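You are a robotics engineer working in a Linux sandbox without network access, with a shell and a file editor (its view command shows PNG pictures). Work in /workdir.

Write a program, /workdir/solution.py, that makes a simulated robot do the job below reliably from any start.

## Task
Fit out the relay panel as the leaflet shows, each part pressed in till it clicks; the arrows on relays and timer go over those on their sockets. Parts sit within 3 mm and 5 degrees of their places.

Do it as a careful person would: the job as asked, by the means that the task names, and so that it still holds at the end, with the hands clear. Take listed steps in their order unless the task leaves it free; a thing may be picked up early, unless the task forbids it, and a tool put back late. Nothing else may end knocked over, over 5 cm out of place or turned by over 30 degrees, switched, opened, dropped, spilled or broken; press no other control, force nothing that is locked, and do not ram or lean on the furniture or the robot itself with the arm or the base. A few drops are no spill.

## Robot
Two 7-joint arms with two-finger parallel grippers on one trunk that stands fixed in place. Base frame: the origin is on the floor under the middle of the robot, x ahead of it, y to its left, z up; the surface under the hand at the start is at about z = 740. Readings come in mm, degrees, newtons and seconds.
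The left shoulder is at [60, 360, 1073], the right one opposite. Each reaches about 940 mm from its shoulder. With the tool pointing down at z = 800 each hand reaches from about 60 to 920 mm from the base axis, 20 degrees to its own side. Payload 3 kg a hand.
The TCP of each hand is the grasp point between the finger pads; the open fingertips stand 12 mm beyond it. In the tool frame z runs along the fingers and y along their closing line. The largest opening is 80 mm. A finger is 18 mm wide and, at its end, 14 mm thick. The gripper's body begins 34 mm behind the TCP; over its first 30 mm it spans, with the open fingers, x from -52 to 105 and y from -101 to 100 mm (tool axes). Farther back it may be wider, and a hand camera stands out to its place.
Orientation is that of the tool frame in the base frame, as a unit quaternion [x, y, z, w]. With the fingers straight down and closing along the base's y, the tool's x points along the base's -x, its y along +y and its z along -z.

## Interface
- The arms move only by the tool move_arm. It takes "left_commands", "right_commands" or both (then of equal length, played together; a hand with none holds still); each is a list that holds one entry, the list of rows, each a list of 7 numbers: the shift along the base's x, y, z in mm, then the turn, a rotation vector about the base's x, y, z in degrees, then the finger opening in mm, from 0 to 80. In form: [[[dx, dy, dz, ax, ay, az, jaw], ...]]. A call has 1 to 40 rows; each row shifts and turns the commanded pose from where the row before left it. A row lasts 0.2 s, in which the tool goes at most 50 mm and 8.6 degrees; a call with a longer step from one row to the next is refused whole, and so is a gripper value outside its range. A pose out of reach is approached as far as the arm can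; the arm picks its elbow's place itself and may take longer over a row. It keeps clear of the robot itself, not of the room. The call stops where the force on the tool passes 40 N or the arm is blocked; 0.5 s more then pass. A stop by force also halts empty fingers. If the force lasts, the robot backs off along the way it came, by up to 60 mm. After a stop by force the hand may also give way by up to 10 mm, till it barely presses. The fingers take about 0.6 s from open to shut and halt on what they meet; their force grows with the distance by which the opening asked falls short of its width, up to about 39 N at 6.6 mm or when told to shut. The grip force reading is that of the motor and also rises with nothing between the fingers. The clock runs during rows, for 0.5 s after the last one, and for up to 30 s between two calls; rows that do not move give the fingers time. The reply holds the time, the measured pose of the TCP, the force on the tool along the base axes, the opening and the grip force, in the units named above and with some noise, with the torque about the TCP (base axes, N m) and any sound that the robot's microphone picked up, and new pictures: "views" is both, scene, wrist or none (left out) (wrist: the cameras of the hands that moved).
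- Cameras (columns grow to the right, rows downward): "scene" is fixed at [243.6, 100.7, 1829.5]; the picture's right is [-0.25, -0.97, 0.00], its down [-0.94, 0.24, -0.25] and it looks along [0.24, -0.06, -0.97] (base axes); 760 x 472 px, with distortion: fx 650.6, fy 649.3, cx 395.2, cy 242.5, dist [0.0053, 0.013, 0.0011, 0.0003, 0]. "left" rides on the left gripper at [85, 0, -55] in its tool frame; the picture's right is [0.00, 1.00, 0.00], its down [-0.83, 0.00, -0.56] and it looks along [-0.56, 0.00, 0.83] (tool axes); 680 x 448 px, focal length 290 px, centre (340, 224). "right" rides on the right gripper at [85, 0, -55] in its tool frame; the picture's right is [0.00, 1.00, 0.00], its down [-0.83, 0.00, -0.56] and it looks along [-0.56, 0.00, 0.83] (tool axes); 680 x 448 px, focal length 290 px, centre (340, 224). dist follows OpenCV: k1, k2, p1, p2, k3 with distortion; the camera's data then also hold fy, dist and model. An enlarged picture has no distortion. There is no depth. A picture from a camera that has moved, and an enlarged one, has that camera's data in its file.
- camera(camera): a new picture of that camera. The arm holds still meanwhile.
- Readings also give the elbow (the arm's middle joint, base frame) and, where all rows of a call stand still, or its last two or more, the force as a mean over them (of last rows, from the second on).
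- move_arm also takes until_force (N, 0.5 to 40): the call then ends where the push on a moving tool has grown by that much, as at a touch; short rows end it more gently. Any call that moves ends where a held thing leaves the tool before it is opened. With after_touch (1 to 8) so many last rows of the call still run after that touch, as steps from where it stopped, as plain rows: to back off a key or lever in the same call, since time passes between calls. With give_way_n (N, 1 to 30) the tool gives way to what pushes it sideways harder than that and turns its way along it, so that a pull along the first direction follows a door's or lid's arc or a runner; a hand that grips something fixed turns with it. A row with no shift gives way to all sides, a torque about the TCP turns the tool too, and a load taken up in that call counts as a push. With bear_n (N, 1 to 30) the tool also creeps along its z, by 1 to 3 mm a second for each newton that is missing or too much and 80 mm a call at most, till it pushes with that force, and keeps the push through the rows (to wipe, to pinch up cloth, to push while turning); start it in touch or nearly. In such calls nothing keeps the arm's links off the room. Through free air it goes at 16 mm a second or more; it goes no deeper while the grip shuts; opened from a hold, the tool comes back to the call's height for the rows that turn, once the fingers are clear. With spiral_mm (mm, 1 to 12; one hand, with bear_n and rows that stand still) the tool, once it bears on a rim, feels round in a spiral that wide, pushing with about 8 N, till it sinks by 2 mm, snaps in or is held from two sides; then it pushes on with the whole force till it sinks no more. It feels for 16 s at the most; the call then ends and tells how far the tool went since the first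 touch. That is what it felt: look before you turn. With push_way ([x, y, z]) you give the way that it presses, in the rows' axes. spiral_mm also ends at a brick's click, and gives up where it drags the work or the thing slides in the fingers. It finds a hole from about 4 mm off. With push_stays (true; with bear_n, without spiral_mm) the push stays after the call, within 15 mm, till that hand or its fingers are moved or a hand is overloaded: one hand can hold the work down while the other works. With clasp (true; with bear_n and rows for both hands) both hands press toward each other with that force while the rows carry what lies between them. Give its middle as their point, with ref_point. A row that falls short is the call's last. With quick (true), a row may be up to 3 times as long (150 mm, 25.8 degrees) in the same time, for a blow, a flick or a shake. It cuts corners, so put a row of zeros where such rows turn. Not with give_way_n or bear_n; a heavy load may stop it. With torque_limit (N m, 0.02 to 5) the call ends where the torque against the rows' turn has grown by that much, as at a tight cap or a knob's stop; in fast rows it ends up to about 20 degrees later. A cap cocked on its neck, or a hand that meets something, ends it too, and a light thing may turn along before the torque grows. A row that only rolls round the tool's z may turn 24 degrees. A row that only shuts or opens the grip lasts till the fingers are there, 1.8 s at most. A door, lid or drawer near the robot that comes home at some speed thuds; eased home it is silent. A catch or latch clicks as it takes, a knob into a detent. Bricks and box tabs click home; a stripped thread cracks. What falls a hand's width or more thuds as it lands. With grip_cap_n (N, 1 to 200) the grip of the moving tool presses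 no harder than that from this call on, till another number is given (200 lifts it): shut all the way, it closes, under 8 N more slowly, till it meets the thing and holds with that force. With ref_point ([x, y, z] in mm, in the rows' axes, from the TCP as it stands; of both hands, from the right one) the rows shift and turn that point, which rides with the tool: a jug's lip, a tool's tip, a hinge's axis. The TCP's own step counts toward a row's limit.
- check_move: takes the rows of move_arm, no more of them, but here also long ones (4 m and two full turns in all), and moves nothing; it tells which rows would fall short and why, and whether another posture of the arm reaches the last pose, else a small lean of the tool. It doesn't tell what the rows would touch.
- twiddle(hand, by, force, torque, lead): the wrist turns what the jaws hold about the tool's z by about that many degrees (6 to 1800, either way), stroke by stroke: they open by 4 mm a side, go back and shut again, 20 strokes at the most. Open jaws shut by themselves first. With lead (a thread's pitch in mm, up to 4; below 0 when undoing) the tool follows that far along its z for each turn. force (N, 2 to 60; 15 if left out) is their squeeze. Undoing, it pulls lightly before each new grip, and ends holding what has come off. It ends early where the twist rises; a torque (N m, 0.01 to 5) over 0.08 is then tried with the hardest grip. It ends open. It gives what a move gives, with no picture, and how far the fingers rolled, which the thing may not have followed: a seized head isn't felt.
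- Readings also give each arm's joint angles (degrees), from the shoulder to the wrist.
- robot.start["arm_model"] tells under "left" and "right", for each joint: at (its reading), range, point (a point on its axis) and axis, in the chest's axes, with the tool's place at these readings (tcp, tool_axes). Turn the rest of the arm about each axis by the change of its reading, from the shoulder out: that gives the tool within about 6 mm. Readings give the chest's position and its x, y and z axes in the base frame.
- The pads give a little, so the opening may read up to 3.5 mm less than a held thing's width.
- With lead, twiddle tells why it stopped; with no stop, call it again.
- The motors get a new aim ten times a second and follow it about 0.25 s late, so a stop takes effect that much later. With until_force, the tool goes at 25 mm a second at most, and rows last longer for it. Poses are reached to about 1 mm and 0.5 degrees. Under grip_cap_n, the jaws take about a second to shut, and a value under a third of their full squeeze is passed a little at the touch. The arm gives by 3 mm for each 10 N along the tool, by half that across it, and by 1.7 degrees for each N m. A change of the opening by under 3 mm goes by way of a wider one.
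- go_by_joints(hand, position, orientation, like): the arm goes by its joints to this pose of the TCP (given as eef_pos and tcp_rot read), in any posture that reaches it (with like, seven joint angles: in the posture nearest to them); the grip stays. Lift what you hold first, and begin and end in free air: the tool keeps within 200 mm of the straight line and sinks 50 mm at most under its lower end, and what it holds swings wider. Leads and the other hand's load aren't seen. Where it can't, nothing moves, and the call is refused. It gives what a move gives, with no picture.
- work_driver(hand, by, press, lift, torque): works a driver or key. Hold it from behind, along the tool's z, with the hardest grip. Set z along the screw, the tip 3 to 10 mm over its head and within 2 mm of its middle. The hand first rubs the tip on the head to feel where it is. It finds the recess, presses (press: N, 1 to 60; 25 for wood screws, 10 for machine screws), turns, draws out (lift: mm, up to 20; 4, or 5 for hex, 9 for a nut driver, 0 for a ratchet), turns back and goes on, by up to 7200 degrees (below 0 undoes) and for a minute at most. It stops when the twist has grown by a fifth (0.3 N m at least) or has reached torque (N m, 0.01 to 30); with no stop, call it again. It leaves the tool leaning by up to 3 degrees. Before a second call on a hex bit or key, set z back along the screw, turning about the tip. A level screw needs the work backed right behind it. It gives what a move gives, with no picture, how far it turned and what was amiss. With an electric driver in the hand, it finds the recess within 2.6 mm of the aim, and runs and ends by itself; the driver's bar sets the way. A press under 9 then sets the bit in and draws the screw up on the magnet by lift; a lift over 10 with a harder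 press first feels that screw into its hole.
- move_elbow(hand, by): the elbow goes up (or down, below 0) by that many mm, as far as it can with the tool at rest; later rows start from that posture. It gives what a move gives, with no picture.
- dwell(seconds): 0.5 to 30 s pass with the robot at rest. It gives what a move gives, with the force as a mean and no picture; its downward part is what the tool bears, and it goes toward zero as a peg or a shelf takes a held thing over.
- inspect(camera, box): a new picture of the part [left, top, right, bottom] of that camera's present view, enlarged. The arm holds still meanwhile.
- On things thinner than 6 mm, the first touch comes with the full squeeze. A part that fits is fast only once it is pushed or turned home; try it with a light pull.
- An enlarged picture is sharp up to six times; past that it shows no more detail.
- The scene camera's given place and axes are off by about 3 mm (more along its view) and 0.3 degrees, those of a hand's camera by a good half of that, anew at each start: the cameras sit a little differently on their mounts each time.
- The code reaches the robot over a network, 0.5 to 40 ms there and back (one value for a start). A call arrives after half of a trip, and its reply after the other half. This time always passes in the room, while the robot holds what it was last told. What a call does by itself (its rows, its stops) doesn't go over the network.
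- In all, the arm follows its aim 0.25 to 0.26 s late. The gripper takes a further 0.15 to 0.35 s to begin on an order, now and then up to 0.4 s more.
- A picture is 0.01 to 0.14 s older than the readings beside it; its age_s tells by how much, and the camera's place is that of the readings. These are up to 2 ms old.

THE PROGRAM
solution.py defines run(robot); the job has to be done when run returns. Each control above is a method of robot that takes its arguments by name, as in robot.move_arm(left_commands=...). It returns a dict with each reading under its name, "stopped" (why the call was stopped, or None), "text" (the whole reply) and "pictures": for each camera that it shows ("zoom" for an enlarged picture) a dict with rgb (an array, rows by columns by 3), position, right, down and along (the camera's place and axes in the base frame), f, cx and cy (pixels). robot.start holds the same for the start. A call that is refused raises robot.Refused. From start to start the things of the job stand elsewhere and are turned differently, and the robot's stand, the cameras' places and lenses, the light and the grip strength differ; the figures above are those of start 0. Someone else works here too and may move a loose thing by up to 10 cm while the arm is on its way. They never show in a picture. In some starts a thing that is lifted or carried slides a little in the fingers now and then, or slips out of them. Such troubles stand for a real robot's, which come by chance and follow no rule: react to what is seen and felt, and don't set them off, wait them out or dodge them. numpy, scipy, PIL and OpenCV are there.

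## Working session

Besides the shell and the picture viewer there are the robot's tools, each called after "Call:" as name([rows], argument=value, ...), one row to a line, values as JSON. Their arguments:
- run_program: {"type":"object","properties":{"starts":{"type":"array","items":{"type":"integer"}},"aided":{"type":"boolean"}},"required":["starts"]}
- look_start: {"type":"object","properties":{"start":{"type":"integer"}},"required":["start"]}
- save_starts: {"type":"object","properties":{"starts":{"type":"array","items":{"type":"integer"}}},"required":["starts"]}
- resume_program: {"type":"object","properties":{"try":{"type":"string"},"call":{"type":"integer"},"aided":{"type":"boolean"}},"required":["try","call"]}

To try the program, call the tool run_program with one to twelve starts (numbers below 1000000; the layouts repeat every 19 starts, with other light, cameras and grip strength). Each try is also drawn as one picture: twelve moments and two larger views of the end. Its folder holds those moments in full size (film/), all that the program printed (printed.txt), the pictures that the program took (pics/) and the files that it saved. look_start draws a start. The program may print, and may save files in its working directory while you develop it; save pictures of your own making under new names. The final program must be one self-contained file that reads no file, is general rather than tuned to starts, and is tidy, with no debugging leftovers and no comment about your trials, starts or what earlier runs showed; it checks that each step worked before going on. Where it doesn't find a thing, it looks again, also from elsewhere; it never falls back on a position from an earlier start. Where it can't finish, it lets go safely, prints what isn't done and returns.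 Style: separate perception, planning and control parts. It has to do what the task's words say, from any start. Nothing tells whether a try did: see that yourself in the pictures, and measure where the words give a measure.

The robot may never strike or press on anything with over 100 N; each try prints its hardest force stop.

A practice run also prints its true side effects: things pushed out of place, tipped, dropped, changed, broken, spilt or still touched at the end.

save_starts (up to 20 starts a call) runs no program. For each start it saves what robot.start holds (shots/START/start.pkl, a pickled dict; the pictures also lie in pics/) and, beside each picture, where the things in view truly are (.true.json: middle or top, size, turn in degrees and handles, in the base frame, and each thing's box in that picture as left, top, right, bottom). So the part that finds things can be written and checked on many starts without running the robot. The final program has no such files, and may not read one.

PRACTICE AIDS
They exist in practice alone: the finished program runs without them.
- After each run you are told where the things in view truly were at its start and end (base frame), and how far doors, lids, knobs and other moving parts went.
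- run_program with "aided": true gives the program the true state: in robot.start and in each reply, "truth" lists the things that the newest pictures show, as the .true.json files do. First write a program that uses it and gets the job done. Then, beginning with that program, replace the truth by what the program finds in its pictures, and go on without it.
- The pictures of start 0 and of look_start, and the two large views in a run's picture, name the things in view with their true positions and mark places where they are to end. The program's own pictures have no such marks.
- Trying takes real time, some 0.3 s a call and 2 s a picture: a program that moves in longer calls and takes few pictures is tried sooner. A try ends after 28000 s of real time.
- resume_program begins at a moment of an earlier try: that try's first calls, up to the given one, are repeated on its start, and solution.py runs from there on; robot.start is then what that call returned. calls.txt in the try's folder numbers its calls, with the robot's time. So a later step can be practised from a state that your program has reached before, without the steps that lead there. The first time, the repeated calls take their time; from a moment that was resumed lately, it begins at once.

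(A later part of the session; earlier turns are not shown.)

```bash
cd /workdir && cat src/p2b_things*
```

```text
# ======================================================================================
# Models: the things of the job and the gripper
# ======================================================================================

TABLE = 740.0

PALE = paint({WHITE: 1, GREY: 0.6, DARK: -0.7})
BLACK = paint({DARK: 1, GREY: 0.2, BROWN: 0.2})
METAL = paint({WHITE: 0.7, GREY: 0.7, DARK: 0, BROWN: 0, WOOD: -0.4, MAT: -0.6})
SMOKE = paint({GREY: 1, WHITE: 0.5, DARK: 0.3, BROWN: 0.1, WOOD: -0.6})
PRINT = paint({WHITE: 1, GREY: 0.8, WOOD: -0.3}, other=0.3)
TIMBER = paint({WOOD: 1}, other=0.0)
BRASS = paint({AMBER: 1, ORANGE: 1, BROWN: 0.5, WOOD: 0.3, RED: 0.1})
RED_BAND = paint({RED: 4, ORANGE: 0, MAT: -2, WOOD: -2}, other=-1.5)
AMBER_CASE = paint({AMBER: 1, ORANGE: 0.4, BROWN: 0.3, WOOD: -0.5, DARK: -0.2, GREY: -0.2})
BLUE_CASE = paint({BLUE: 1})
GREEN_CASE = paint({GREEN: 1})
ORANGE_CASE = paint({ORANGE: 1, AMBER: 0.1, RED: 0.1})

ALONG_X, FACING_FRONT = turn(Y, 90), turn(X, 90)
UPRIGHT = np.eye(4)
HALF_TURNS = [UPRIGHT, turn(Z, 180)]
QUARTER_TURNS = [turn(Z, 90 * k) for k in range(4)]
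ANY_FACE_DOWN = [UPRIGHT] + [turn(X, 90) @ quarter for quarter in QUARTER_TURNS] + [turn(X, 180)]


@dataclass
class Hold:
    """A way for the fingers to take a part."""

    across: np.ndarray  # the line along which they close
    width: float
    spots: list  # where the pads may bear, the best first
    setbacks: tuple  # how far behind such a spot the TCP may be, the best first


@dataclass(eq=False)
class Kind:
    """What is known of a sort of thing. Arrows and screws face the -y of its frame."""

    name: str
    prisms: list  # as it looks
    key: np.ndarray  # the colour to look for
    grain: float  # spacing of its coloured patches
    bulk: list = None  # the room that it takes
    rests: list = field(default_factory=lambda: [UPRIGHT])
    lookalikes: list = field(default_factory=lambda: [UPRIGHT])  # turns that keep its outline
    symmetries: list = field(default_factory=lambda: [UPRIGHT])  # turns that change nothing
    holds: list = ()
    entry: float = 0.0  # the way from its first touch to its seat
    flat: bool = False  # other things may lie on it
    yaws: range = range(0, 360, 15)  # the turns to try in a search

    def __post_init__(self):
        self.bulk = self.bulk or [prism for prism in self.prisms if prism.solid]
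        self.corners = np.concatenate([solid.corners for solid in self.bulk])
        self.radius = np.linalg.norm(self.corners, axis=1).max()
        self.skin = np.concatenate([self.corners] + [solid.patches(self.grain)[0] for solid in self.bulk])
        self.coat = Coat(self.prisms, self.grain)
        self.shape = Shape(self.prisms, np.clip(self.grain / 4, 1.5, 6.0))
        self.liked = (self.coat.colours > 0).any(axis=0)

    def height_at_rest(self, pose):
        """How far its origin lies above its lowest point."""
        return -np.min(self.corners @ pose[2, :3])


@dataclass(eq=False)
class Thing:
    kind: Kind
    pose: np.ndarray

    @property
    def position(self):
        return self.pose[:3, 3]

    def top_at(self, places):
        """The height of its upper surface over some places; minus infinity beside it."""
        back = inverse(self.pose)
        origins = carry(back, np.c_[places[:, :2], np.zeros(len(places))])
        tops = np.full(len(places), -np.inf)
        for solid in self.kind.bulk:
            offsets = origins - solid.middle
            near = np.flatnonzero(np.sum(offsets ** 2, axis=1) - (offsets @ back[:3, 2]) ** 2 < solid.radius ** 2)
            enter, leave = passage(solid, origins[near], back[None, :3, 2])
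            tops[near] = np.maximum(tops[near], np.where(enter < leave, leave, -np.inf))
        return tops


def arrow(z):
    return mark(np.array([[0, -16.3], [4.1, -11], [-4.1, -11]]), shift(z=z), PALE)


def make_fuse():
    pieces = [(7.05, (-25.4, -14.6), METAL), (6.85, (-14.6, -3.1), PALE), (6.85, (-3.1, 3.1), RED_BAND),
              (6.85, (3.1, 14.6), PALE), (7.05, (14.6, 25.4), METAL)]
    along = [(x, 0, 0) for x in (0, 4, -4, 10, -10, 15, -15, 20, -20)]
    return Kind("fuse", [Prism(circle(r), x, ALONG_X, colour) for r, x, colour in pieces], RED_BAND, 4.0,
                bulk=[Prism(circle(7.1, 12), (-25.5, 25.5), ALONG_X)], symmetries=HALF_TURNS,
                holds=[Hold(Y, 14.0, along, (6.5, 8.5, 10.0)), Hold(X, 51.0, [(0, 0, 0)], (6.5, 10.0))],
                entry=7.0)


def make_cover():
    prisms = [centred(36.9, 51.9, (-25.4, 8.7), colour=SMOKE),
              Prism(rectangle(6.8, 21.9, 2), (8.7, 25.5), colour=3 * BLACK)]
    return Kind("fuse cover", prisms, SMOKE, 12.0, lookalikes=QUARTER_TURNS[:2], symmetries=HALF_TURNS,
                holds=[Hold(X, 13.6, [(0, y, 17) for y in (0, 8, -8)], (5.0, 7.0, 9.0))], entry=6.5)


def make_plug_in(name, colour, foot, top, extras):
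    """A relay or the timer: a square case on a black base with eight pins."""
    base = foot + 13.4
    case = [Prism(rectangle(16.9, 16.9, 2), (base + 5.2, top), colour=colour),
            Prism(rectangle(16.8, 16.8, 2), (base, base + 5.2), colour=BLACK)]
    bulk = [centred(17, 17, (base, top)), Prism(circle(10, 8), (foot, base))]
    spots = [(0, 0, top - depth) for depth in (14, 20, 28)]
    return Kind(name, case + [arrow(top)] + extras, colour, 7.0, bulk + [e for e in extras if e.solid],
                ANY_FACE_DOWN, QUARTER_TURNS + [shift(z=base + top) @ turn(X, 180)],
                holds=[Hold(axis, 34.0, spots, (4.0, 10.0)) for axis in (X, Y)], entry=13.5)


def make_plug(name, colour, poles):
    half = 3.8 * poles + 0.85
    places = 7.6 * (np.arange(poles) - (poles - 1) / 2)
    prisms = [centred(half, 7.45, (-5.4, 14.5), colour=colour),
              Prism(keyed(half - 1.8, 4.5, 3.5), (-14.3, -5.4), colour=colour)]
    hole = paint({DARK: 1, GREY: 1, WHITE: 0.3, MAT: 0, WOOD: 0}, other=0.0)
    prisms += [mark(rectangle(2.5, 3, 1), shift(x, 1.5, 14.5), hole) for x in places]
    prisms += [mark(circle(2.4, 12), shift(x, -7.45, 5) @ FACING_FRONT, hole) for x in places]
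    turns = [turn(Y, 90 * k) @ half_turn for k in range(4) for half_turn in HALF_TURNS]
    return Kind(name, prisms, colour, 4.5, rests=ANY_FACE_DOWN, lookalikes=turns, entry=9.5,
                holds=[Hold(Y, 15.0, [(0, 0, 6)], (7.0, 9.0, 11.0)),
                       Hold(X, 2 * half, [(0, 0, 6), (0, 0, 2)], (7.0, 9.0, 11.0))])


FUSE, COVER = make_fuse(), make_cover()
RELAY = make_plug_in("relay", AMBER_CASE, -31.4, 31.5,
                     [mark(rectangle(12.2, 7.1), shift(0, 3.9, 31.5), PALE)])
TIMER = make_plug_in("timer", BLUE_CASE, -33.7, 29.5,
                     [mark(circle(11.5), shift(0, 3, 29.5), PALE),
                      Prism(circle(6.5), (29.5, 33.6), shift(0, 3), BLACK)])
GREEN_PLUG = make_plug("green plug", GREEN_CASE, 4)
ORANGE_PLUG = make_plug("orange plug", ORANGE_CASE, 3)


@dataclass(eq=False)
class Slot:
    """Where a part belongs, in the panel's frame."""

    name: str
    kind: Kind
    seat: np.ndarray


LEAFLET_STEPS = [
    [Slot(f"{row} fuse", FUSE, shift(-96, y, 33)) for row, y in [("middle", 0), ("back", 33), ("front", -33)]],
    [Slot("fuse cover", COVER, shift(-96, 0, 39.3))],
    [Slot(f"relay {name}", RELAY, shift(x, y, 47))
     for name, x, y in [("K1", -10, 34), ("K2", 54, 34), ("K3", -10, -34)]],
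    [Slot("timer", TIMER, shift(54, -34, 49.3))],
    [Slot("green plug X1", GREEN_PLUG, shift(116, 30, 28.3)),
     Slot("orange plug X2", ORANGE_PLUG, shift(116, -30, 28.3))]]
SLOTS = [slot for step in LEAFLET_STEPS for slot in step]


def make_panel():
    solids = [Prism(rectangle(145, 75, 3), (0, 8), colour=PALE),
              centred(37.7, 52.7, (8, 14), -96, 0, BLACK), centred(33.5, 48.4, (14, 19.7), -96, 0, BLACK)]
    details, room = [], []
    for y, side in itertools.product((-33, 0, 33), (-1, 1)):
        details += [centred(4.6, 1.1, (19.7, 37.8), -96 + 20 * side, y + cheek) for cheek in (-9.1, 9.1)]
        details.append(centred(1.1, 4.7, (19.7, 36), -96 + 27.6 * side, y))
        room.append(centred(6.8, 10.2, (19.7, 38), -96 + 22 * side, y, BRASS))
    for x, y in itertools.product((-10, 54), (-34, 34)):
        colour = PALE if x > 0 > y else BLACK
        solids += [centred(22.8, 28, (8, 15.3), x, y, colour), Prism(circle(16), (15.3, 29), shift(x, y), colour)]
        details += [mark(circle(1.8, 8), shift(x, y, 29) @ turn(Z, 22.5 + 45 * k) @ shift(8.8)) for k in range(8)]
        details += [mark(rectangle(4, 4.2), shift(x + dx, y + dy, 17.3))
                    for dx in (-16.5, -5.5, 5.5, 16.5) for dy in (-22.6, 22.6)]
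        room += [centred(22.8, 5.5, (15.3, 21), x, y + dy, METAL) for dy in (-22.6, 22.6)]
    for y, half, colour in [(30, 16.9, 3 * GREEN_CASE), (-30, 13.1, 3 * ORANGE_CASE)]:
        solids += [centred(half + 5.7, 8.3, (8, 13), 116, y, colour),
                   Prism(keyed(half, 7.2, 4.4), (13, 23), shift(116, y), colour)]
        details.append(mark(keyed(half - 1.7, 5.5, 3.6), shift(116, y, 23)))
    wires = paint({RED: 1, ORANGE: 1, AMBER: 1, BROWN: 1, DARK: 1})
    room += [centred(8, 56, (8, 12.5), x, 0, wires) for x in (-46, 22, 88)]
    return Kind("panel", solids + details, METAL, 12.0, solids + room, lookalikes=HALF_TURNS, flat=True)


def make_board(name, holders):
    return Kind(name, [centred(100, 115, (0, 10), colour=TIMBER)] + holders, TIMBER, 14.0,
                lookalikes=QUARTER_TURNS, flat=True)


PANEL = make_panel()
BOARDS = [
    make_board("fuse board", [centred(5, 11, (10, 21), x, y) for x in (32, 72) for y in (57, -5, -67)]),
    make_board("relay board",
               [Prism(circle(16.5), (10, 24), shift(x, y)) for x, y in [(-62, 60), (-62, -10), (-62, -78), (8, 50)]]
               + [Prism(rectangle(half, 11), (10, 24), shift(30, y) @ turn(Z, yaw))
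                  for half, y, yaw in [(21, -15.5, -8), (17, -75.5, 14)]])]
LEAFLET = Kind("leaflet", [Prism(np.array([[-96.5, 0], [96.5, 0], [96.5, 265]]), (-210, 210),
                                 turn(Z, 90) @ turn(X, 90), PRINT)], PRINT, 22.0, yaws=range(-160, -10, 10))


def finger_blocks(opening, closed=None):
    """Pad, shank and root of both fingers in the tool's frame, and the room they close through."""
    outer, inner = opening / 2, (opening if closed is None else closed) / 2
    return [block((-half, half), sorted([side * (inner + near), side * (outer + far)]), z)
            for side in (1, -1)
            for half, near, far, z in [(9, 0, 14.5, (-8, 12)), (10, 7, 20, (-15, -8)),
                                       (11, 10, 26, (-36, -15))]]


GRIPPER_BODY = [
    centred(19, 101, (-60, -35)), centred(28, 60, (-105, -35)), centred(26, 101, (-105, -60)),
    block((-52.5, -27), (-16, 16), (-84, -47.5)),
    Prism(np.array([[28, -100], [88, -86], [108, -72], [91, -51.5], [28, -80]]), (-15, 15), turn(X, 90)),
    Prism(circle(85, 12), (-140, -112)), Prism(circle(55, 12), (-270, -140))]
```

```bash
cd /workdir && cat src/p3a_view* src/p3b_search*
```

```text
# ======================================================================================
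# Perception: pictures
# ======================================================================================

HAND_CAMERA = np.array([[0.0, -0.8267, -0.5626, 85.0],
                        [1.0, 0.0, 0.0, 0.0],
                        [0.0, -0.5626, 0.8267, -55.0],
                        [0.0, 0.0, 0.0, 1.0]])

# Each hue as a stretch in the plane of log(red / green) and log(blue / green), less the mat's.
HUES = {MAT: [(0, 0), (0.08, 0.02)], GREY: [(0.24, 0.14), (0.33, 0.06)],
        WOOD: [(0.39, -0.08), (0.42, -0.13)], RED: [(0.75, 0.06), (1.6, 0.05)],
        ORANGE: [(0.76, -0.25), (1.05, -0.95)], AMBER: [(0.5, -0.32), (0.75, -1.6)],
        BLUE: [(0.1, 0.42), (-0.4, 0.75)], GREEN: [(-0.2, -0.3), (-1.1, -0.6)]}
HUE_STEP, HUE_CELLS = 0.02, 200


def hue_chart():
    """The nearest hue for each cell of that plane."""
    steps = (np.arange(HUE_CELLS) - HUE_CELLS // 2 + 0.5) * HUE_STEP
    cells, distances = grid(steps, steps), []
    for start, end in np.array(list(HUES.values())):
        along = np.clip((cells - start) @ (end - start) / np.sum((end - start) ** 2), 0, 1)
        distances.append(np.linalg.norm(cells - start - along[:, None] * (end - start), axis=1))
    return np.array(list(HUES), np.uint8)[np.argmin(distances, axis=0)].reshape(HUE_CELLS, HUE_CELLS)


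HUE_CHART = hue_chart()


def mat_tone(pictures):
    """The colour of the table's green mat in one camera's pictures, as logarithms."""
    tones = np.log(np.concatenate([p["rgb"][::5, ::5].reshape(-1, 3) for p in pictures]) + 4.0)
    red, green, blue = tones.T
    greenish = tones[(green - red > 0.14) & (green - blue > 0.0) & (green > 3.7)]
    if len(greenish) < 0.02 * len(tones):
        raise Trouble("the table is not in view")
    return np.median(greenish - greenish[:, 1:2], axis=0) + np.median(greenish[:, 1])


def colour_labels(rgb, tone):
    red, green, blue = cv2.split(np.log(cv2.GaussianBlur(rgb, (0, 0), 0.7) + 4) - tone.astype(np.float32))
    rows, columns = (np.clip((channel - green) / HUE_STEP + HUE_CELLS // 2, 0, HUE_CELLS - 1).astype(int)
                     for channel in (red, blue))
    labels = HUE_CHART[rows, columns]
    light = np.maximum(green, np.maximum(red - 0.3, blue - 0.12))
    labels[(labels == GREY) & (light > 0.0)] = WHITE
    labels[(labels == WOOD) & (light < -0.25)] = BROWN
    dull = (labels == GREY) | (labels == BROWN) | (labels == MAT)
    labels[dull & (light < np.where(labels == GREY, -0.8, -1.1)) | (light < -1.7)] = DARK
    return labels


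def sample(image, u, v):
    """Values of an image between its pixels; u and v are arrays of two dimensions."""
    return cv2.remap(image, u.astype(np.float32), v.astype(np.float32), cv2.INTER_LINEAR,
                     borderMode=cv2.BORDER_REPLICATE)


def screened(points, eye, things):
    """Which points lie behind one of the things."""
    result = np.zeros(len(points), bool)
    for thing in things:
        back = inverse(thing.pose)
        result |= hidden(thing.kind.bulk, carry(back, points), carry(back, eye))
    return result


class View:
    """A hand camera's picture, with where the camera and the fingers were."""

    def __init__(self, picture, opening, tone, mount=np.eye(4)):
        rgb = np.asarray(picture["rgb"], np.float32)
        self.size = np.array(rgb.shape[1::-1])
        self.focal = float(picture["f"])
        self.centre = np.array([picture["cx"], picture["cy"]]) - 0.5
        axes = np.array([picture["right"], picture["down"], picture["along"]]).T
        self.nominal = shift(*picture["position"])
        self.nominal[:3, :3] = Rotation.from_matrix(axes).as_matrix()
        self.pose = self.nominal @ mount
        self.tool = self.nominal @ inverse(HAND_CAMERA)
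        self.fingers = finger_blocks(opening)
        self.shades = np.log(cv2.GaussianBlur(rgb, (0, 0), 1.0) + 25)
        self.labels = colour_labels(rgb, tone)
        for solid in self.fingers:
            self.labels[self.silhouette(solid, self.tool, 2.0)] = UNKNOWN
        self.labels[[0, -1]] = self.labels[:, [0, -1]] = UNKNOWN

    @property
    def eye(self):
        return self.pose[:3, 3]

    def project(self, points):
        """Pixels and depths of points of the base frame."""
        local = (points - self.eye) @ self.pose[:3, :3]
        depth = np.maximum(local[..., 2], 1.0)
        return self.centre + self.focal * local[..., :2] / depth[..., None], depth

    def on_table(self, pixels):
        """Where the rays through pixels meet the table's plane."""
        rays = np.c_[(pixels - self.centre) / self.focal, np.ones(len(pixels))] @ self.pose[:3, :3].T
        return self.eye + rays * ((TABLE - self.eye[2]) / np.minimum(rays[:, 2], -1e-3))[:, None]

    def contains(self, pixels, border=0.0):
        return np.all((pixels >= border) & (pixels <= self.size - 1 - border), axis=-1)

    def look_up(self, image, pixels):
        columns, rows = (np.clip(pixels[..., k] + 0.5, 0, self.size[k] - 1).astype(np.int32) for k in (0, 1))
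        return image[rows, columns]

    def silhouette(self, solid, pose, margin):
        """The rows and columns of the pixels that a solid covers, with a margin in mm."""
        pixels, depth = self.project(carry(pose, solid.corners))
        rim = margin * self.focal / max(np.median(depth), 60.0)
        low, high = (np.clip(edge, 0, self.size).astype(int)
                     for edge in (pixels.min(axis=0) - rim, pixels.max(axis=0) + rim + 1))
        canvas = np.zeros((high - low)[::-1], np.uint8)
        if canvas.size:
            hull = cv2.convexHull(np.clip(np.rint(pixels - low), -3e4, 3e4).astype(np.int32))
            cv2.fillConvexPoly(canvas, hull, 1)
            cv2.polylines(canvas, [hull], True, 1, max(1, round(2 * rim)))
        rows, columns = np.nonzero(canvas)
        return rows + low[1], columns + low[0]

    def blocked(self, points, things):
        """Which points lie behind a finger or one of the things."""
        back = inverse(self.tool)
        return hidden(self.fingers, carry(back, points), carry(back, self.eye)) | screened(points, self.eye, things)
# ======================================================================================
# Perception: rough poses from colours
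# ======================================================================================

class Plan:
    """A grid over the table's plane."""

    LOW, HIGH = np.array([150.0, -810.0]), np.array([1200.0, 810.0])

    def __init__(self, cell):
        self.cell = cell
        self.shape = tuple(np.ceil((self.HIGH - self.LOW) / cell).astype(int))

    def index(self, points):
        return tuple(np.clip((points[..., k] - self.LOW[k]) / self.cell + 0.5, 0, self.shape[k] - 1).astype(np.int32)
                     for k in (0, 1))

    def place(self, index):
        return self.LOW + self.cell * np.asarray(index)

    def filled(self, outline):
        canvas = np.zeros(self.shape, np.uint8)
        return cv2.fillConvexPoly(canvas, np.stack(self.index(outline)[::-1], 1), 1)

    def spread(self, view, image, height):
        """An image of a view as it falls on the level plane at this height."""
        corner = np.r_[self.LOW, height] - view.eye
        to_camera = view.pose[:3, :3].T @ np.c_[self.cell * Y, self.cell * X, corner]
        lens = np.array([[view.focal, 0, view.centre[0]], [0, view.focal, view.centre[1]], [0, 0, 1]])
        return cv2.warpPerspective(image, lens @ to_camera, self.shape[::-1], flags=cv2.WARP_INVERSE_MAP)


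SURVEY_PLAN = Plan(3.0)


def table_outline(views):
    """The convex outline of the green mat."""
    green, other = (sum(SURVEY_PLAN.spread(view, test(view.labels).astype(np.float32), TABLE) for view in views)
                    for test in (lambda labels: labels == MAT, lambda labels: labels > MAT))
    mat = cv2.morphologyEx((green > 0.5 * other + 0.5).astype(np.uint8), cv2.MORPH_OPEN, np.ones((5, 5)))
    count, patches, stats, _ = cv2.connectedComponentsWithStats(mat)
    if count < 2:
        raise Trouble("the table is not in view")
    areas = stats[1:, cv2.CC_STAT_AREA]
    cells = np.argwhere(np.isin(patches, 1 + np.flatnonzero(areas > 0.1 * areas.max())))
    return SURVEY_PLAN.place(cv2.convexHull(cells.astype(np.int32))[:, 0])


class Evidence:
    """What some views say of one kind of thing, once the known things are explained away."""

    def __init__(self, kind, views, known, table):
        self.kind, self.views, self.known = kind, views, list(known)
        self.table = SURVEY_PLAN.filled(table)
        self.chance = np.random.default_rng(len(views))
        self.labels = [view.labels.copy() for view in views]
        for view, labels in zip(views, self.labels):
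            pixels = grid(*(np.arange(2, size, 4) for size in view.size[::-1]))[:, ::-1]
            beyond = 1 - self.table[SURVEY_PLAN.index(view.on_table(pixels))].reshape(-1, (view.size[0] + 1) // 4)
            beyond = cv2.dilate(cv2.resize(beyond, tuple(view.size)), np.ones((5, 5)))
            labels[beyond > 0] = UNKNOWN
        for thing in known:
            self.explain(thing)

    def explain(self, thing):
        for solid in thing.kind.bulk:
            if not thing.kind.flat:
                covered = np.array(LABELS) > WOOD
                covered[[RED, BLUE, GREEN]] = thing.kind.liked[[RED, BLUE, GREEN]]
            else:
                covered = ((TIMBER if solid.colour is None else solid.colour) > 0) & self.kind.liked
            if covered.any():
                for view, labels in zip(self.views, self.labels):
                    where = view.silhouette(solid, thing.pose, 2.0)
                    labels[where] = np.where(covered[labels[where]], UNKNOWN, labels[where])

    def seed(self, tried):
        """The place, apart from those tried, where the kind's colour gathers most; None if none."""
        heights = np.array([8.0, 20.0, 32.0, 46.0, 62.0] if self.kind.holds else [12.0])
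        blur = 3.0 if self.kind is FUSE else min(0.3 * self.kind.radius, 50.0)
        key = np.maximum(self.kind.key / self.kind.key.max(), -0.3 * (self.kind is not FUSE))
        images = [np.dstack([key[labels], labels != UNKNOWN]).astype(np.float32) for labels in self.labels]
        layers = []
        for height in heights:
            total = sum(SURVEY_PLAN.spread(view, image, TABLE + height) for view, image in zip(self.views, images))
            layers.append(cv2.GaussianBlur(total[..., 0] / (total[..., 1] + 1), (0, 0), blur / SURVEY_PLAN.cell))
        strength = np.max(layers, axis=0) * self.table
        for place in tried:
            cv2.circle(strength, np.array(SURVEY_PLAN.index(place))[::-1], int((15 + 2 * blur) / SURVEY_PLAN.cell), 0, -1)
        if strength.max() < 0.04:
            return None
        peak = np.unravel_index(np.argmax(strength), strength.shape)
        return np.r_[SURVEY_PLAN.place(peak), TABLE + heights[np.argmax([layer[peak] for layer in layers])]]

    def weigh(self, poses):
        """For each pose, the area that agrees with it less the area that does not, and the area seen."""
        coat, poses = self.kind.coat, np.asarray(poses)
        rotations, origins = poses[:, :3, :3], poses[:, :3, 3]
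        patch, lever = np.arange(len(coat.points)), np.sum(coat.normals * coat.points, axis=1)
        agreed, seen = np.zeros(len(poses)), np.zeros(len(poses))
        for view, labels in zip(self.views, self.labels):
            middle, distance = view.project(origins.mean(axis=0))
            if not view.contains(middle, -view.focal * self.kind.radius / distance):
                continue
            eyes = np.einsum("nji,nj->ni", rotations, view.eye - origins).astype(np.float32)
            axes = (view.pose[:3, :3].T @ rotations).astype(np.float32)
            x, y, depth = np.moveaxis(axes @ coat.points.T - axes @ eyes[:, :, None], 1, 0)
            depth = np.maximum(depth, 20)
            found = view.look_up(labels, np.stack([x, y], -1) * (view.focal / depth)[..., None] + view.centre)
            area = np.maximum(eyes @ coat.normals.T - lever, 0) * (found != UNKNOWN) / (x * x + y * y + depth * depth) ** 1.5
            area *= np.sum((origins.mean(axis=0) - view.eye) ** 2)
            agreed += np.sum(area * coat.colours[patch, found], axis=1)
            seen += area @ coat.colours.max(axis=1)
        return agreed, seen

    def agreement(self, pose):
        """From -1 to 1: how well the colours bear a pose out; near 0 where little of it shows."""
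        agreed, seen = self.weigh([pose])
        return agreed[0] / (seen[0] + 0.1 * self.kind.radius ** 2)

    def climb(self, poses, spread, rounds=12, tries=12):
        """The best pose reached from any of these by random steps that shrink."""
        poses = np.array(poses)
        for size in np.geomspace(1.0, 0.12, rounds):
            shape = len(poses), tries, 6
            steps = size * np.array(spread) * self.chance.normal(size=shape) * (self.chance.random(shape) < 0.6)
            steps[:, 0] = 0
            trials = np.repeat(poses[:, None], tries, axis=1)
            turns = Rotation.from_rotvec(steps[..., 3:].reshape(-1, 3), degrees=True).as_matrix()
            trials[..., :3, :3] = turns.reshape(-1, tries, 3, 3) @ trials[..., :3, :3]
            trials[..., :3, 3] += steps[..., :3]
            merits = self.weigh(trials.reshape(-1, 4, 4))[0].reshape(-1, tries)
            order = np.argsort(-merits.max(axis=1))[:max(3, int(0.75 * len(poses)))]
            poses = trials[order, merits[order].argmax(axis=1)]
        return poses[0]

    def search(self, seed, rest):
        """The pose near a seed that the colours favour for a thing that rests in this way."""
        kind = self.kind
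        stride, rise = 0.2 * kind.radius, 4.0 * bool(kind.holds)
        floors = [TABLE, TABLE + 10, TABLE + 25] if kind.holds else [TABLE]
        starts = [shift(*seed[:2], floor + kind.height_at_rest(rest)) @ turn(Z, yaw) @ rest
                  for floor in floors for yaw in kind.yaws]
        middle = self.climb(starts[::5], [stride, stride, rise, 0, 0, 20], 6)[:3, 3]
        starts = np.array([placed(start, middle) for start in starts[:len(kind.yaws)]])
        starts = starts[np.argsort(-self.weigh(starts)[0])[:12]]
        return self.climb(starts, [stride / 2, stride / 2, rise, 0, 0, 8])
```

```bash
cd /workdir && cat src/p3c_edges* src/p3d_find*
```

```text
# ======================================================================================
# Perception: fine poses from edges
# ======================================================================================

class EdgeMatch:
    """The edges that a view shows near those of a shape at a given pose."""

    CANDIDATES = 4

    def __init__(self, view, shape, pose, reach, others=()):
        self.view = view
        index = np.flatnonzero(shape.seen_from(carry(inverse(pose), view.eye)))
        points = carry(pose, shape.points[index])
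        usable = view.contains(view.project(points)[0], 4) & ~view.blocked(points, others)
        self.index, points = index[usable], points[usable]
        self.points = shape.points[self.index]
        self.pixels, depth = view.project(points)
        self.scale = view.focal / depth
        tangents = view.project(points + shape.tangents[self.index] @ pose[:3, :3].T)[0] - self.pixels
        self.across = unit(tangents) @ [[0, 1], [-1, 0]]
        self.weights = shape.weights[self.index] * np.linalg.norm(tangents, axis=1) / self.scale
        self.offsets = self.strengths = np.zeros((len(points), self.CANDIDATES))
        if len(points):
            self.search(int(np.ceil(reach * np.median(self.scale))) + 3, shape.edge[self.index])

    def search(self, half, edge):
        """Keeps the strongest steps of colour on a line across each sample."""
        line = self.pixels[:, None] + np.arange(-half, half + 1)[:, None] * self.across[:, None]
        profile = sample(self.view.shades, line[..., 0], line[..., 1])
        slope = profile[:, 2:] - profile[:, :-2]
        same_edge = (edge[1:] == edge[:-1])[:, None, None]
        previous = np.r_[slope[:1], np.where(same_edge, slope[:-1], slope[1:])]
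        following = np.r_[np.where(same_edge, slope[1:], slope[:-1]), slope[-1:]]
        step = np.linalg.norm(0.5 * slope + 0.25 * (previous + following), axis=2)
        before, middle, after = step[:, :-2], step[:, 1:-1], step[:, 2:]
        peaks = np.where((middle > before) & (middle >= after), middle, 0)
        places = np.arange(2 - half, half - 1) + 0.5 * (after - before) / np.maximum(
            2 * middle - before - after, 1e-6) * (peaks > 0)
        best = np.argsort(-peaks, axis=1)[:, :self.CANDIDATES]
        peaks = np.take_along_axis(peaks, best, 1)
        self.offsets = np.take_along_axis(places, best, 1)
        self.strengths = peaks ** 2 / (peaks ** 2 + 0.1 ** 2)

    def displacement(self, pose):
        """How far, in pixels, the samples lie across their edges with the shape at this pose."""
        return np.sum((self.view.project(carry(pose, self.points))[0] - self.pixels) * self.across, 1)

    def pull(self, displacement, width):
        """The shift in mm that the picture asks of each sample, and how well it is supported."""
        misses = self.offsets - displacement[:, None]
        spread = np.maximum(width * self.scale, 0.8)[:, None]
        affinity = self.strengths * np.exp(-0.5 * (misses / spread) ** 2)
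        total = affinity.sum(axis=1)
        return (affinity * misses).sum(axis=1) / (total + 1e-9) / self.scale, total / (total + 0.25)


def align(matches, arrange, stiffness, widths, slack=None):
    """Finds the parameters for which the edges agree; arrange(parameters) gives the shape's pose.

    Each parameter is drawn toward slack (zero if left out) with its stiffness.
    """
    count = len(stiffness)
    slack = np.zeros(count) if slack is None else slack
    columns = []
    for nudge in 0.05 * np.eye(count):
        pose = arrange(nudge)
        columns.append([match.displacement(pose) / 0.05 for match in matches])
    jacobians = [np.stack(column, 1) for column in zip(*columns)]
    parameters = np.zeros(count)
    for width in np.repeat(widths, 3):
        normal, right = np.diag(stiffness), stiffness * (slack - parameters)
        for match, jacobian in zip(matches, jacobians):
            wanted, support = match.pull(jacobian @ parameters, width)
            metric = jacobian / match.scale[:, None]
            weighted = metric * (support * match.weights)[:, None]
            normal, right = normal + weighted.T @ metric, right + weighted.T @ wanted
        parameters = parameters + np.linalg.solve(normal, right)
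    return parameters


def edge_support(matches, pose, width=0.4):
    """The share of the shape's visible edges that the pictures confirm."""
    found = sum(np.sum(m.pull(m.displacement(pose), width)[1] * m.weights) for m in matches)
    return found / (0.8 * sum(m.weights.sum() for m in matches) + 1.0)


FREE = np.eye(6)
ON_TABLE = FREE[[0, 1, 5]]


def fit_edges(views, shape, pose, reach=3.0, freedom=FREE, others=(), stiffness=0.02):
    """Refines a pose along the given steps (rows of freedom). Gives it and its edge support."""
    start = pose
    while True:
        matches = [EdgeMatch(view, shape, pose, 1.5 * reach, others) for view in views]
        widths = np.maximum(reach * np.array([0.6, 0.42, 0.3]), 0.25)
        slack = np.linalg.pinv(freedom.T) @ step_between(pose, start)
        change = align(matches, lambda p, pose=pose: stepped(pose, p @ freedom),
                       np.full(len(freedom), stiffness), widths, slack)
        pose = stepped(pose, change @ freedom)
        if reach < 1.0:
            return pose, edge_support(matches, pose)
        reach *= 0.5


def fit_mount(views, shape, pose, others=()):
    """Finds how the camera sits on its mount from views of a shape that lies flat."""
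    mount = np.eye(4)
    for reach in (5.0, 3.0, 1.5, 0.8):
        def arrange(parameters, mount=mount, pose=pose):
            for view in views:
                view.pose = view.nominal @ stepped(mount, parameters[:6])
            return stepped(pose, parameters[6:] @ FREE[[0, 1, 2, 5]])

        matches = [EdgeMatch(view, shape, arrange(np.zeros(10)), 1.5 * reach, others) for view in views]
        slack = np.r_[step_between(mount, np.eye(4)), np.zeros(4)]
        change = align(matches, arrange, np.array([0.3] * 3 + [30.0] * 3 + [0.01] * 4),
                       np.maximum(reach * np.array([0.6, 0.42, 0.3]), 0.25), slack)
        mount, pose = stepped(mount, change[:6]), arrange(change)
    return mount, pose, edge_support(matches, pose)
# ======================================================================================
# Perception: finding things
# ======================================================================================

@dataclass
class Sighting:
    thing: Thing
    colours: float  # agreement of the colours
    edges: float  # support by the edges

    @property
    def convincing(self):
        return self.colours > 0.15 and self.edges > 0.4 and self.colours + self.edges > 0.85


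def tidied(kind, pose):
    """The pose with a slight lean taken out, and a round fuse rolled so that its z is up."""
    if kind is FUSE and abs(pose[2, 0]) < 0.95:
        pose = pose @ turn(X, heading([pose[2, 2], -pose[2, 1]]))
    return levelled(pose) if gap_between(pose, levelled(pose))[1] < 2.5 else pose


def plausibility(thing, known):
    """A bonus for a part that rests on something, and a smaller one if it is the right way up."""
    points = carry(thing.pose, thing.kind.skin)
    ground = np.max([np.full(len(points), TABLE)] + [t.top_at(points) for t in known if t.kind.flat], axis=0)
    gaps = points[:, 2] - ground
    afloat, sunk = gaps.min(), -np.percentile(gaps, 3)
    return 0.06 * thing.pose[2, 2] - 0.04 * np.clip(max(afloat, sunk) - 2.5, 0, 6)


def refine(evidence, pose, reach=3.0, freedom=None):
    """Fits the edges of the evidence's kind near a pose."""
    kind = evidence.kind
    if freedom is None:
        freedom = FREE if kind.holds else ON_TABLE
    views = [view for view in evidence.views
             if view.contains(view.project(pose[:3, 3])[0], 0 if kind.holds else -150)]
    screens = [thing for thing in evidence.known if not thing.kind.flat or thing.kind is PANEL and kind.holds]
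    pose, support = fit_edges(views, kind.shape, pose, reach, freedom, screens)
    return Sighting(Thing(kind, tidied(kind, pose)), evidence.agreement(pose), support)


def examine(evidence, seed, restarts=0):
    """The best fit near a seed, among all the ways that the thing may lie."""
    def favoured(poses, within):
        values = [evidence.agreement(pose) for pose in poses]
        return [pose for pose, value in zip(poses, values) if value >= max(values) - within]

    def merit(sighting):
        return sighting.colours + 1.5 * sighting.edges + plausibility(sighting.thing, evidence.known)

    kind = evidence.kind
    level = [evidence.search(seed, rest) for rest in kind.rests]
    if not kind.holds:
        return max((refine(evidence, pose, 6.0) for pose in favoured([level[0] @ t for t in kind.lookalikes], 0.3)),
                   key=lambda sighting: sighting.colours + sighting.edges)
    leaning = [evidence.climb([pose] * 4, [3, 3, 3, 10, 10, 6]) for pose in favoured(level, 0.25)]
    best = max((refine(evidence, pose, 4.0) for pose in level[:1] + favoured(level + leaning, 0.15)), key=merit)
    variants = [evidence.climb([best.thing.pose @ t], [2, 2, 2, 2, 2, 2], 6) for t in kind.lookalikes[1:]]
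    best = max([best] + [refine(evidence, pose, 4.0) for pose in favoured([best.thing.pose] + variants, 0.3)], key=merit)
    for lookalike in itertools.islice(itertools.cycle(kind.lookalikes[:4]), restarts):
        if best.edges > 0.82:
            break
        start = stepped(best.thing.pose @ lookalike, evidence.chance.normal(size=6) * [3, 3, 4, 2, 2, 2])
        best = max(best, refine(evidence, start, 6.0), key=merit)
    return best


def find(kinds, count, views, known, table):
    """Up to count further things that the views show; the kinds are alternatives of one colour."""
    evidences = [Evidence(kind, views, known, table) for kind in kinds]
    found, tried = [], []
    while len(found) < count and len(tried) < count + 3:
        seed = evidences[0].seed(tried)
        if seed is None:
            break
        tried.append(seed)
        sighting = max((examine(evidence, seed) for evidence in evidences), key=lambda s: s.edges)
        if sighting.convincing:
            found.append(sighting)
            for evidence in evidences:
                evidence.explain(sighting.thing)
    return found
```

```bash
cd /workdir && cat src/p4a_reach* src/p4b_room* src/p4c_moves*
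```

```text
# ======================================================================================
# Planning: what an arm can reach
# ======================================================================================

DOWN = turn(Y, 180)
UPPER_ARM, FOREARM, FOREARM_CRANK = 326.6, 392.8, 12.1
WRIST_OFFSET, WRIST_TO_TCP = 88.0, 207.0
SPAN_RANGE = (222.0, 708.0)
ROLL_RANGE = (-209.0, 119.0)
ROW_SHIFT, ROW_TURN = 46.0, 8.2


def tool_pose(position, yaw=0.0, tilt=0.0):
    """Fingers down; at yaw 0 the camera is on the robot's side, and tilt raises it."""
    return shift(*position) @ turn(Z, yaw) @ turn(Y, tilt) @ DOWN


def raised(pose, height):
    return shift(z=height) @ pose


class Reach:
    """Closed-form model of one arm with its elbow up. It takes one tool pose or many."""

    def __init__(self, side, chest):
        self.sign = 1 if side == "right" else -1
        self.shoulder = np.add(chest, [60, -360 * self.sign, 0])

    def posture(self, tool):
        """Wrist centre, its distance from the shoulder, the wrist's bend and its roll."""
        along = tool[..., :3, 2]
        knuckle = tool[..., :3, 3] - WRIST_TO_TCP * along
        forearm = unit(knuckle - self.shoulder) * [1, 1, 0] - 0.7 * Z
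        for _ in range(4):
            outward = unit(forearm - along * dot(forearm, along)[..., None])
            wrist = knuckle - WRIST_OFFSET * outward
            span = np.linalg.norm(wrist - self.shoulder, axis=-1)
            line = unit(wrist - self.shoulder)
            cosine = (span ** 2 + FOREARM ** 2 - UPPER_ARM ** 2) / (2 * span * FOREARM)
            dip = np.arccos(np.clip(cosine, -1, 1))[..., None] + np.radians(FOREARM_CRANK)
            forearm = line * np.cos(dip) + unit(line * line[..., 2:] - Z) * np.sin(dip)
        roll = self.sign * heading([-dot(outward, tool[..., :3, 0]), dot(outward, tool[..., :3, 1])])
        middle = np.mean(ROLL_RANGE)
        return wrist, span, angle_between(forearm, along), middle + wrap(roll - middle)

    def margin(self, tool):
        """Room left to the nearest limit, roughly in mm or degrees; below 0 is out of reach."""
        wrist, span, bend, roll = self.posture(tool)
        sideways = np.abs(heading((wrist - self.shoulder).T))
        return np.min([span - SPAN_RANGE[0], SPAN_RANGE[1] - span, 2 * (bend - 8), 150 - bend,
                       roll - ROLL_RANGE[0] - 14, ROLL_RANGE[1] - 14 - roll, 2 * (70 - sideways)], axis=0)

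    def yaw_and_lean(self, tool):
        """The tool's yaw, unwound as the wrist's roll demands, and its lean as a rotation vector."""
        rotation = Rotation.from_matrix((tool @ DOWN)[:3, :3])
        _, _, z, w = rotation.as_quat()
        yaw = 2 * heading([w, z])
        lean = (Rotation.from_rotvec(-yaw * Z, degrees=True) * rotation).as_rotvec(degrees=True)
        expected = heading(tool[:3, 3] - self.shoulder) - self.sign * self.posture(tool)[3]
        return expected + wrap(yaw - expected), lean

    def line(self, start, end):
        """Poses a row apart, easing in and out, on the straight way from start (left out) to end."""
        (yaw_a, lean_a), (yaw_b, lean_b) = self.yaw_and_lean(start), self.yaw_and_lean(end)
        travel = end[:3, 3] - start[:3, 3]
        swing = abs(yaw_b - yaw_a) + np.linalg.norm(lean_b - lean_a)
        rows = max(np.linalg.norm(travel) / ROW_SHIFT, swing / ROW_TURN)
        weights = np.r_[0.4, np.ones(int(np.ceil(rows))), 0.4, 0.1] if rows > 0.15 else np.ones(1)
        return [shift(*(start[:3, 3] + s * travel)) @ turn(Z, yaw_a + s * (yaw_b - yaw_a))
                @ turn(lean_a + s * (lean_b - lean_a)) @ DOWN
                for s in np.cumsum(weights) / weights.sum()]

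    def path(self, corners):
        """The rows through several poses."""
        return [pose for start, end in zip(corners, corners[1:]) for pose in self.line(start, end)]
# ======================================================================================
# Planning: free room, routes and places to look from
# ======================================================================================

def outside_points(solids, spacing):
    """Points on the edges and faces of some solids, without those buried among them."""
    points = np.concatenate([Shape(solids, 0.7 * spacing).points]
                            + [np.r_[solid.corners, solid.patches(spacing)[0]] for solid in solids])
    return points[~np.any([solid.holds(points, -0.5) for solid in solids], axis=0)]


@functools.lru_cache(maxsize=None)
def finger_points(opening, closed=None):
    return outside_points(finger_blocks(opening, closed), 5.0)


BODY_POINTS = outside_points(GRIPPER_BODY, 15.0)
OPEN = 80.0


class Terrain:
    """The heights of the things on the table and of what stands round it."""

    PLAN = Plan(1.5)

    def __init__(self, things, table):
        plan, self.table, self.grown = self.PLAN, table, {}
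        self.heights = np.full(plan.shape, TABLE, np.float32)
        for thing in things:
            corners = carry(thing.pose, thing.kind.corners)
            rows, columns = (np.arange(k.min(), k.max() + 1) for k in plan.index(corners))
            cells = grid(rows, columns)
            where = tuple(cells.T)
            self.heights[where] = np.maximum(self.heights[where], thing.top_at(plan.place(cells)))
        (_, right), (far, left) = plan.index(table.min(axis=0) - 12), plan.index(table.max(axis=0) + 12)
        self.heights[:, left:] = TABLE + 120
        self.heights[:, :right] = self.heights[far:] = np.inf

    def room(self, poses, points, margin):
        """For each pose, how high the lowest of its points is over what lies within the margin."""
        if margin not in self.grown:
            size = 2 * round(margin / self.PLAN.cell) + 1
            self.grown[margin] = cv2.dilate(self.heights, cv2.getStructuringElement(cv2.MORPH_ELLIPSE, (size, size)))
        poses, result = np.asarray(poses, np.float32).reshape(-1, 4, 4), [np.zeros(0)]
        points = points.T.astype(np.float32)
        for first in range(0, len(poses), 200):
            some = poses[first:first + 200]
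            world = np.moveaxis(some[:, :3, :3] @ points + some[:, :3, 3:], 1, 2)
            result.append(np.min(world[..., 2] - self.grown[margin][self.PLAN.index(world)], axis=1))
        return np.concatenate(result)

    def free_spots(self, radius, near, count):
        """Level places with this much free room round them, the roomy and the near ones first."""
        heights, kernel = self.heights[::2, ::2], np.ones((3, 3), np.uint8)
        plan = Plan(2 * self.PLAN.cell)
        level = (heights < TABLE + 12) & (cv2.erode(heights, kernel) > cv2.dilate(heights, kernel) - 1)
        on_table = cv2.erode(plan.filled(self.table), np.ones((17, 17), np.uint8))
        free = plan.cell * cv2.distanceTransform(level.astype(np.uint8) & on_table, cv2.DIST_L2, 5)
        cells = np.argwhere(free > radius)
        places = np.c_[plan.place(cells), heights[tuple(cells.T)]]
        merits = np.minimum(free[tuple(cells.T)], radius + 50) - 0.25 * np.linalg.norm(places[:, :2] - near[:2], axis=1)
        spots = []
        while len(places) and len(spots) < count:
            spots.append(places[np.argmax(merits)])
            apart = np.linalg.norm(places - spots[-1], axis=1) > 75
            places, merits = places[apart], merits[apart]
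        return spots


def route(reach, terrain, start, goal, opening, load=np.zeros((0, 3))):
    """Corners of a way up, across and down on which the hand and its load (points) stay clear."""
    points = np.r_[BODY_POINTS, finger_points(round(opening)), load]
    middle = tool_pose([520, 0.6 * reach.shoulder[1], 0], heading([460, -0.4 * reach.shoulder[1]]))
    for height in np.arange(max(start[2, 3], goal[2, 3]), 1160, 25):
        for detour in ([], [middle]):
            across = [raised(pose, height - pose[2, 3]) for pose in [start] + detour + [goal]]
            rows = np.array(reach.path(across))
            if reach.margin(rows).min() > -9 and terrain.room(rows, points, 18).min() > 18:
                corners = [start] + across + [goal]
                return [start] + [b for a, b in zip(corners, corners[1:]) if sum(gap_between(a, b)) > 0.01]
    raise Trouble("no free way for the hand")


# A wish for a view: the hand's yaw from the arm's line and its tilt, then how far the camera is
# behind, beside and above what it looks at.
CLOSE_VIEWS = [(0, 0, 90, 110, 200), (0, 0, 90, -110, 200), (0, 0, 40, 0, 200)]
OTHER_VIEWS = [(50, 10, 110, 90, 230), (-50, 10, 110, -90, 230), (0, 25, -30, 0, 230), (0, 0, 190, 0, 200)]
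WIDE_VIEWS = [(0, 15, 70, 130, 300), (0, 15, 70, -130, 300), (0, 25, -50, 0, 300), (0, 5, 190, 0, 300)]
MOUNT_VIEWS = [(-70, 0, 125, 0, 220), (0, 25, 15, 0, 210), (0, -12, 195, 0, 230), (80, 0, 105, 0, 190),
               (140, 0, 125, 0, 220)]


def viewpoints(reach, terrain, screens, target, wishes):
    """Tool poses, as near to the wishes as can be, from which the camera sees the target."""
    chance, chosen = np.random.default_rng(0), []
    changes = chance.normal(size=(240, 5)) * [35, 10, 70, 70, 40] * np.linspace(0, 1.5, 240)[:, None]
    changes[:, 4] = np.abs(changes[:, 4])
    bearing = heading(target - reach.shoulder)
    points = np.r_[BODY_POINTS, finger_points(OPEN)]
    for wish in wishes:
        for yaw, tilt, back, side, up in wish + changes:
            yaw = bearing + reach.sign * yaw
            eye = carry(shift(*target) @ turn(Z, yaw), [-back, side, up])
            tool = tool_pose([0, 0, 0], yaw, tilt)
            tool = shift(*(eye - carry(tool, HAND_CAMERA[:3, 3]))) @ tool
            x, y, depth = carry(inverse(tool @ HAND_CAMERA), target)
            if (abs(x) < 0.65 * depth and -0.55 * depth < y < 0.12 * depth and reach.margin(tool) > 4
                    and all(np.linalg.norm(eye - carry(other, HAND_CAMERA[:3, 3])) > 50 for other in chosen)
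                    and terrain.room(tool, points, 18)[0] > 22 and not screened(target[None], eye, screens)[0]):
                chosen.append(tool)
                break
    return chosen
# ======================================================================================
# Planning: grasps and moves
# ======================================================================================

FINGER_GAPS = [(8.0, 0.0), (5.0, 0.6), (3.0, 2.5)]  # room on each side of a part, and its cost
PUT_DOWN_COST = 12.0


class Grasps:
    """All tool poses, in a part's frame, in which the gripper can hold it."""

    def __init__(self, kind):
        found = []
        for hold in kind.holds:
            gripper = np.r_[finger_points(hold.width + 4), BODY_POINTS[BODY_POINTS[:, 2] > -50]]
            for sign, lean in itertools.product((1, -1), np.arange(-180, 180, 11.25)):
                axes = np.eye(4)
                axes[:3, :3] = np.c_[np.cross(sign * hold.across, -Z), sign * hold.across, -Z]
                for (i, spot), (j, setback) in itertools.product(enumerate(hold.spots), enumerate(hold.setbacks)):
                    pose = shift(*spot) @ axes @ turn(Y, lean) @ shift(z=-setback)
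                    points = carry(pose, gripper)
                    if not any(solid.holds(points, 1.0).any() for solid in kind.bulk):
                        found.append((pose, hold.width, 0.8 * i + 0.7 * j))
        self.poses, self.widths, self.costs = map(np.array, zip(*found))


@functools.lru_cache(maxsize=None)
def grasps_of(kind):
    return Grasps(kind)


def stance_costs(terrain, reaches, tools, widths, steepest):
    """For tool poses at which the fingers shut or open: the cost for each arm, and the best gap."""
    lean = angle_between(tools[:, :3, 2], -Z)
    roll = np.abs(90 - angle_between(tools[:, :3, 1], Z))
    costs, gaps = np.full((len(reaches), len(tools)), np.inf), np.zeros(len(tools))
    left = np.flatnonzero((lean < steepest) & (roll < 25))
    margins = np.array([reach.margin(tools[left]) for reach in reaches])
    costs[:, left] = np.where(margins > 0, np.maximum(25 - margins, 0) / 10 + lean[left] / 25, np.inf)
    left = left[margins.max(axis=0) > 0]
    left = left[terrain.room(tools[left], BODY_POINTS, 7.5) > 4]
    crowding = np.full(len(tools), np.inf)
    for (gap, price), width in itertools.product(FINGER_GAPS, np.unique(widths[left])):
        trying = left[(widths[left] == width) & (gaps[left] == 0) & (roll[left] < 3 * gap)]
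        fingers = finger_points(width + 2 * gap, width)
        fitting = trying[terrain.room(tools[trying], fingers, 1.5) > 1]
        gaps[fitting] = gap
        crowding[fitting] = (price + 1.0 * (terrain.room(tools[fitting], fingers, 4.5) < 1)
                             + 1.5 * (terrain.room(tools[fitting], BODY_POINTS, 18) < 8))
    return costs + crowding, gaps


@dataclass
class Move:
    """A part taken by one hand and brought to its seat or to a free place."""

    part: Thing
    side: str
    grasp: np.ndarray
    width: float
    gap: float  # room on each side as the fingers come down
    goal: np.ndarray
    release: float  # the same as they let go
    slot: Slot
    cost: float


class MovePlanner:
    """Finds the cheapest moves for one part among the other things."""

    def __init__(self, part, others, table, reaches):
        self.part, self.sides, self.reaches = part, list(reaches), list(reaches.values())
        self.others, self.terrain = others, Terrain(others, table)
        self.grasps = grasps_of(part.kind)
        self.picks, self.pick_gaps = (values[..., 0, :] for values in self.stances([part.pose]))
        self.picks = self.picks + self.grasps.costs

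    def stances(self, poses, steepest=60.0, useful=None):
        """Costs by arm, pose and grasp, and gaps by pose and grasp, for the part at these poses."""
        chosen = np.arange(len(self.grasps.poses)) if useful is None else np.flatnonzero(useful)
        costs = np.full((len(self.reaches), len(poses), len(self.grasps.poses)), np.inf)
        gaps = np.zeros(costs.shape[1:])
        for k, pose in enumerate(poses):
            costs[:, k, chosen], gaps[k, chosen] = stance_costs(
                self.terrain, self.reaches, pose @ self.grasps.poses[chosen], self.grasps.widths[chosen], steepest)
        return costs, gaps

    def moves(self, goals, costs, gaps, slot=None):
        """The moves to these goals, the cheapest first."""
        total = costs + self.picks[:, None]
        for arm, goal, grasp in zip(*np.unravel_index(np.argsort(total, axis=None)[:40], total.shape)):
            if np.isfinite(total[arm, goal, grasp]):
                yield Move(self.part, self.sides[arm], self.grasps.poses[grasp], self.grasps.widths[grasp],
                           self.pick_gaps[grasp], goals[goal], gaps[goal, grasp], slot, total[arm, goal, grasp])

    def resting_places(self, rests, near, count, avoid=()):
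        kind = self.part.kind
        spots = self.terrain.free_spots(kind.radius + 6, near, count + 2 * len(avoid))
        spots = [spot for spot in spots if all(np.linalg.norm(spot[:2] - place[:2]) > 130 for place in avoid)]
        return [shift(*spot[:2], spot[2] + kind.height_at_rest(rest)) @ turn(Z, yaw) @ rest
                for spot in spots[:count] for rest in rests for yaw in range(0, 360, 30)]

    def toward(self, slot, panel, detours=2):
        """Moves that seat the part, then those that put it down on the way, once or twice."""
        kind = self.part.kind
        seats = [panel.pose @ slot.seat @ symmetry for symmetry in kind.symmetries]
        seating, gaps = self.stances(seats, 24.0)
        seating += 3 * (angle_between(self.grasps.poses[:, :3, 2], -Z) / 11.25) ** 2
        yield from self.moves(seats, seating, gaps, slot)
        last_leg = seating.min(axis=1) + self.grasps.costs
        if not (np.isfinite(last_leg).any() and np.isfinite(self.picks).any()):
            return
        near = (self.part.position + seats[0][:3, 3]) / 2
        useful = np.isfinite(last_leg).any(axis=0) | np.isfinite(self.picks).any(axis=0)
        for rests, count, subset in [([UPRIGHT], 12, useful), (kind.rests[:4], 4, None)][:detours]:
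            places = self.resting_places(rests, near, count)
            if places:
                costs, gaps = self.stances(places, useful=subset)
                onward = PUT_DOWN_COST + np.min(costs + last_leg[:, None], axis=(0, 2))
                again = np.min(costs + onward[:, None], axis=1) + self.grasps.costs
                onward = np.minimum(onward, PUT_DOWN_COST + np.min(costs + again[:, None], axis=(0, 2)))
                yield from self.moves(places, costs + onward[:, None], gaps)

    def aside(self, avoid):
        """Moves that take the part out of the way of these places."""
        for rests in ([UPRIGHT], self.part.kind.rests[1:]):
            places = self.resting_places(rests, self.part.position, 8, avoid)
            if places:
                yield from self.moves(places, *self.stances(places, useful=np.isfinite(self.picks).any(axis=0)))
```

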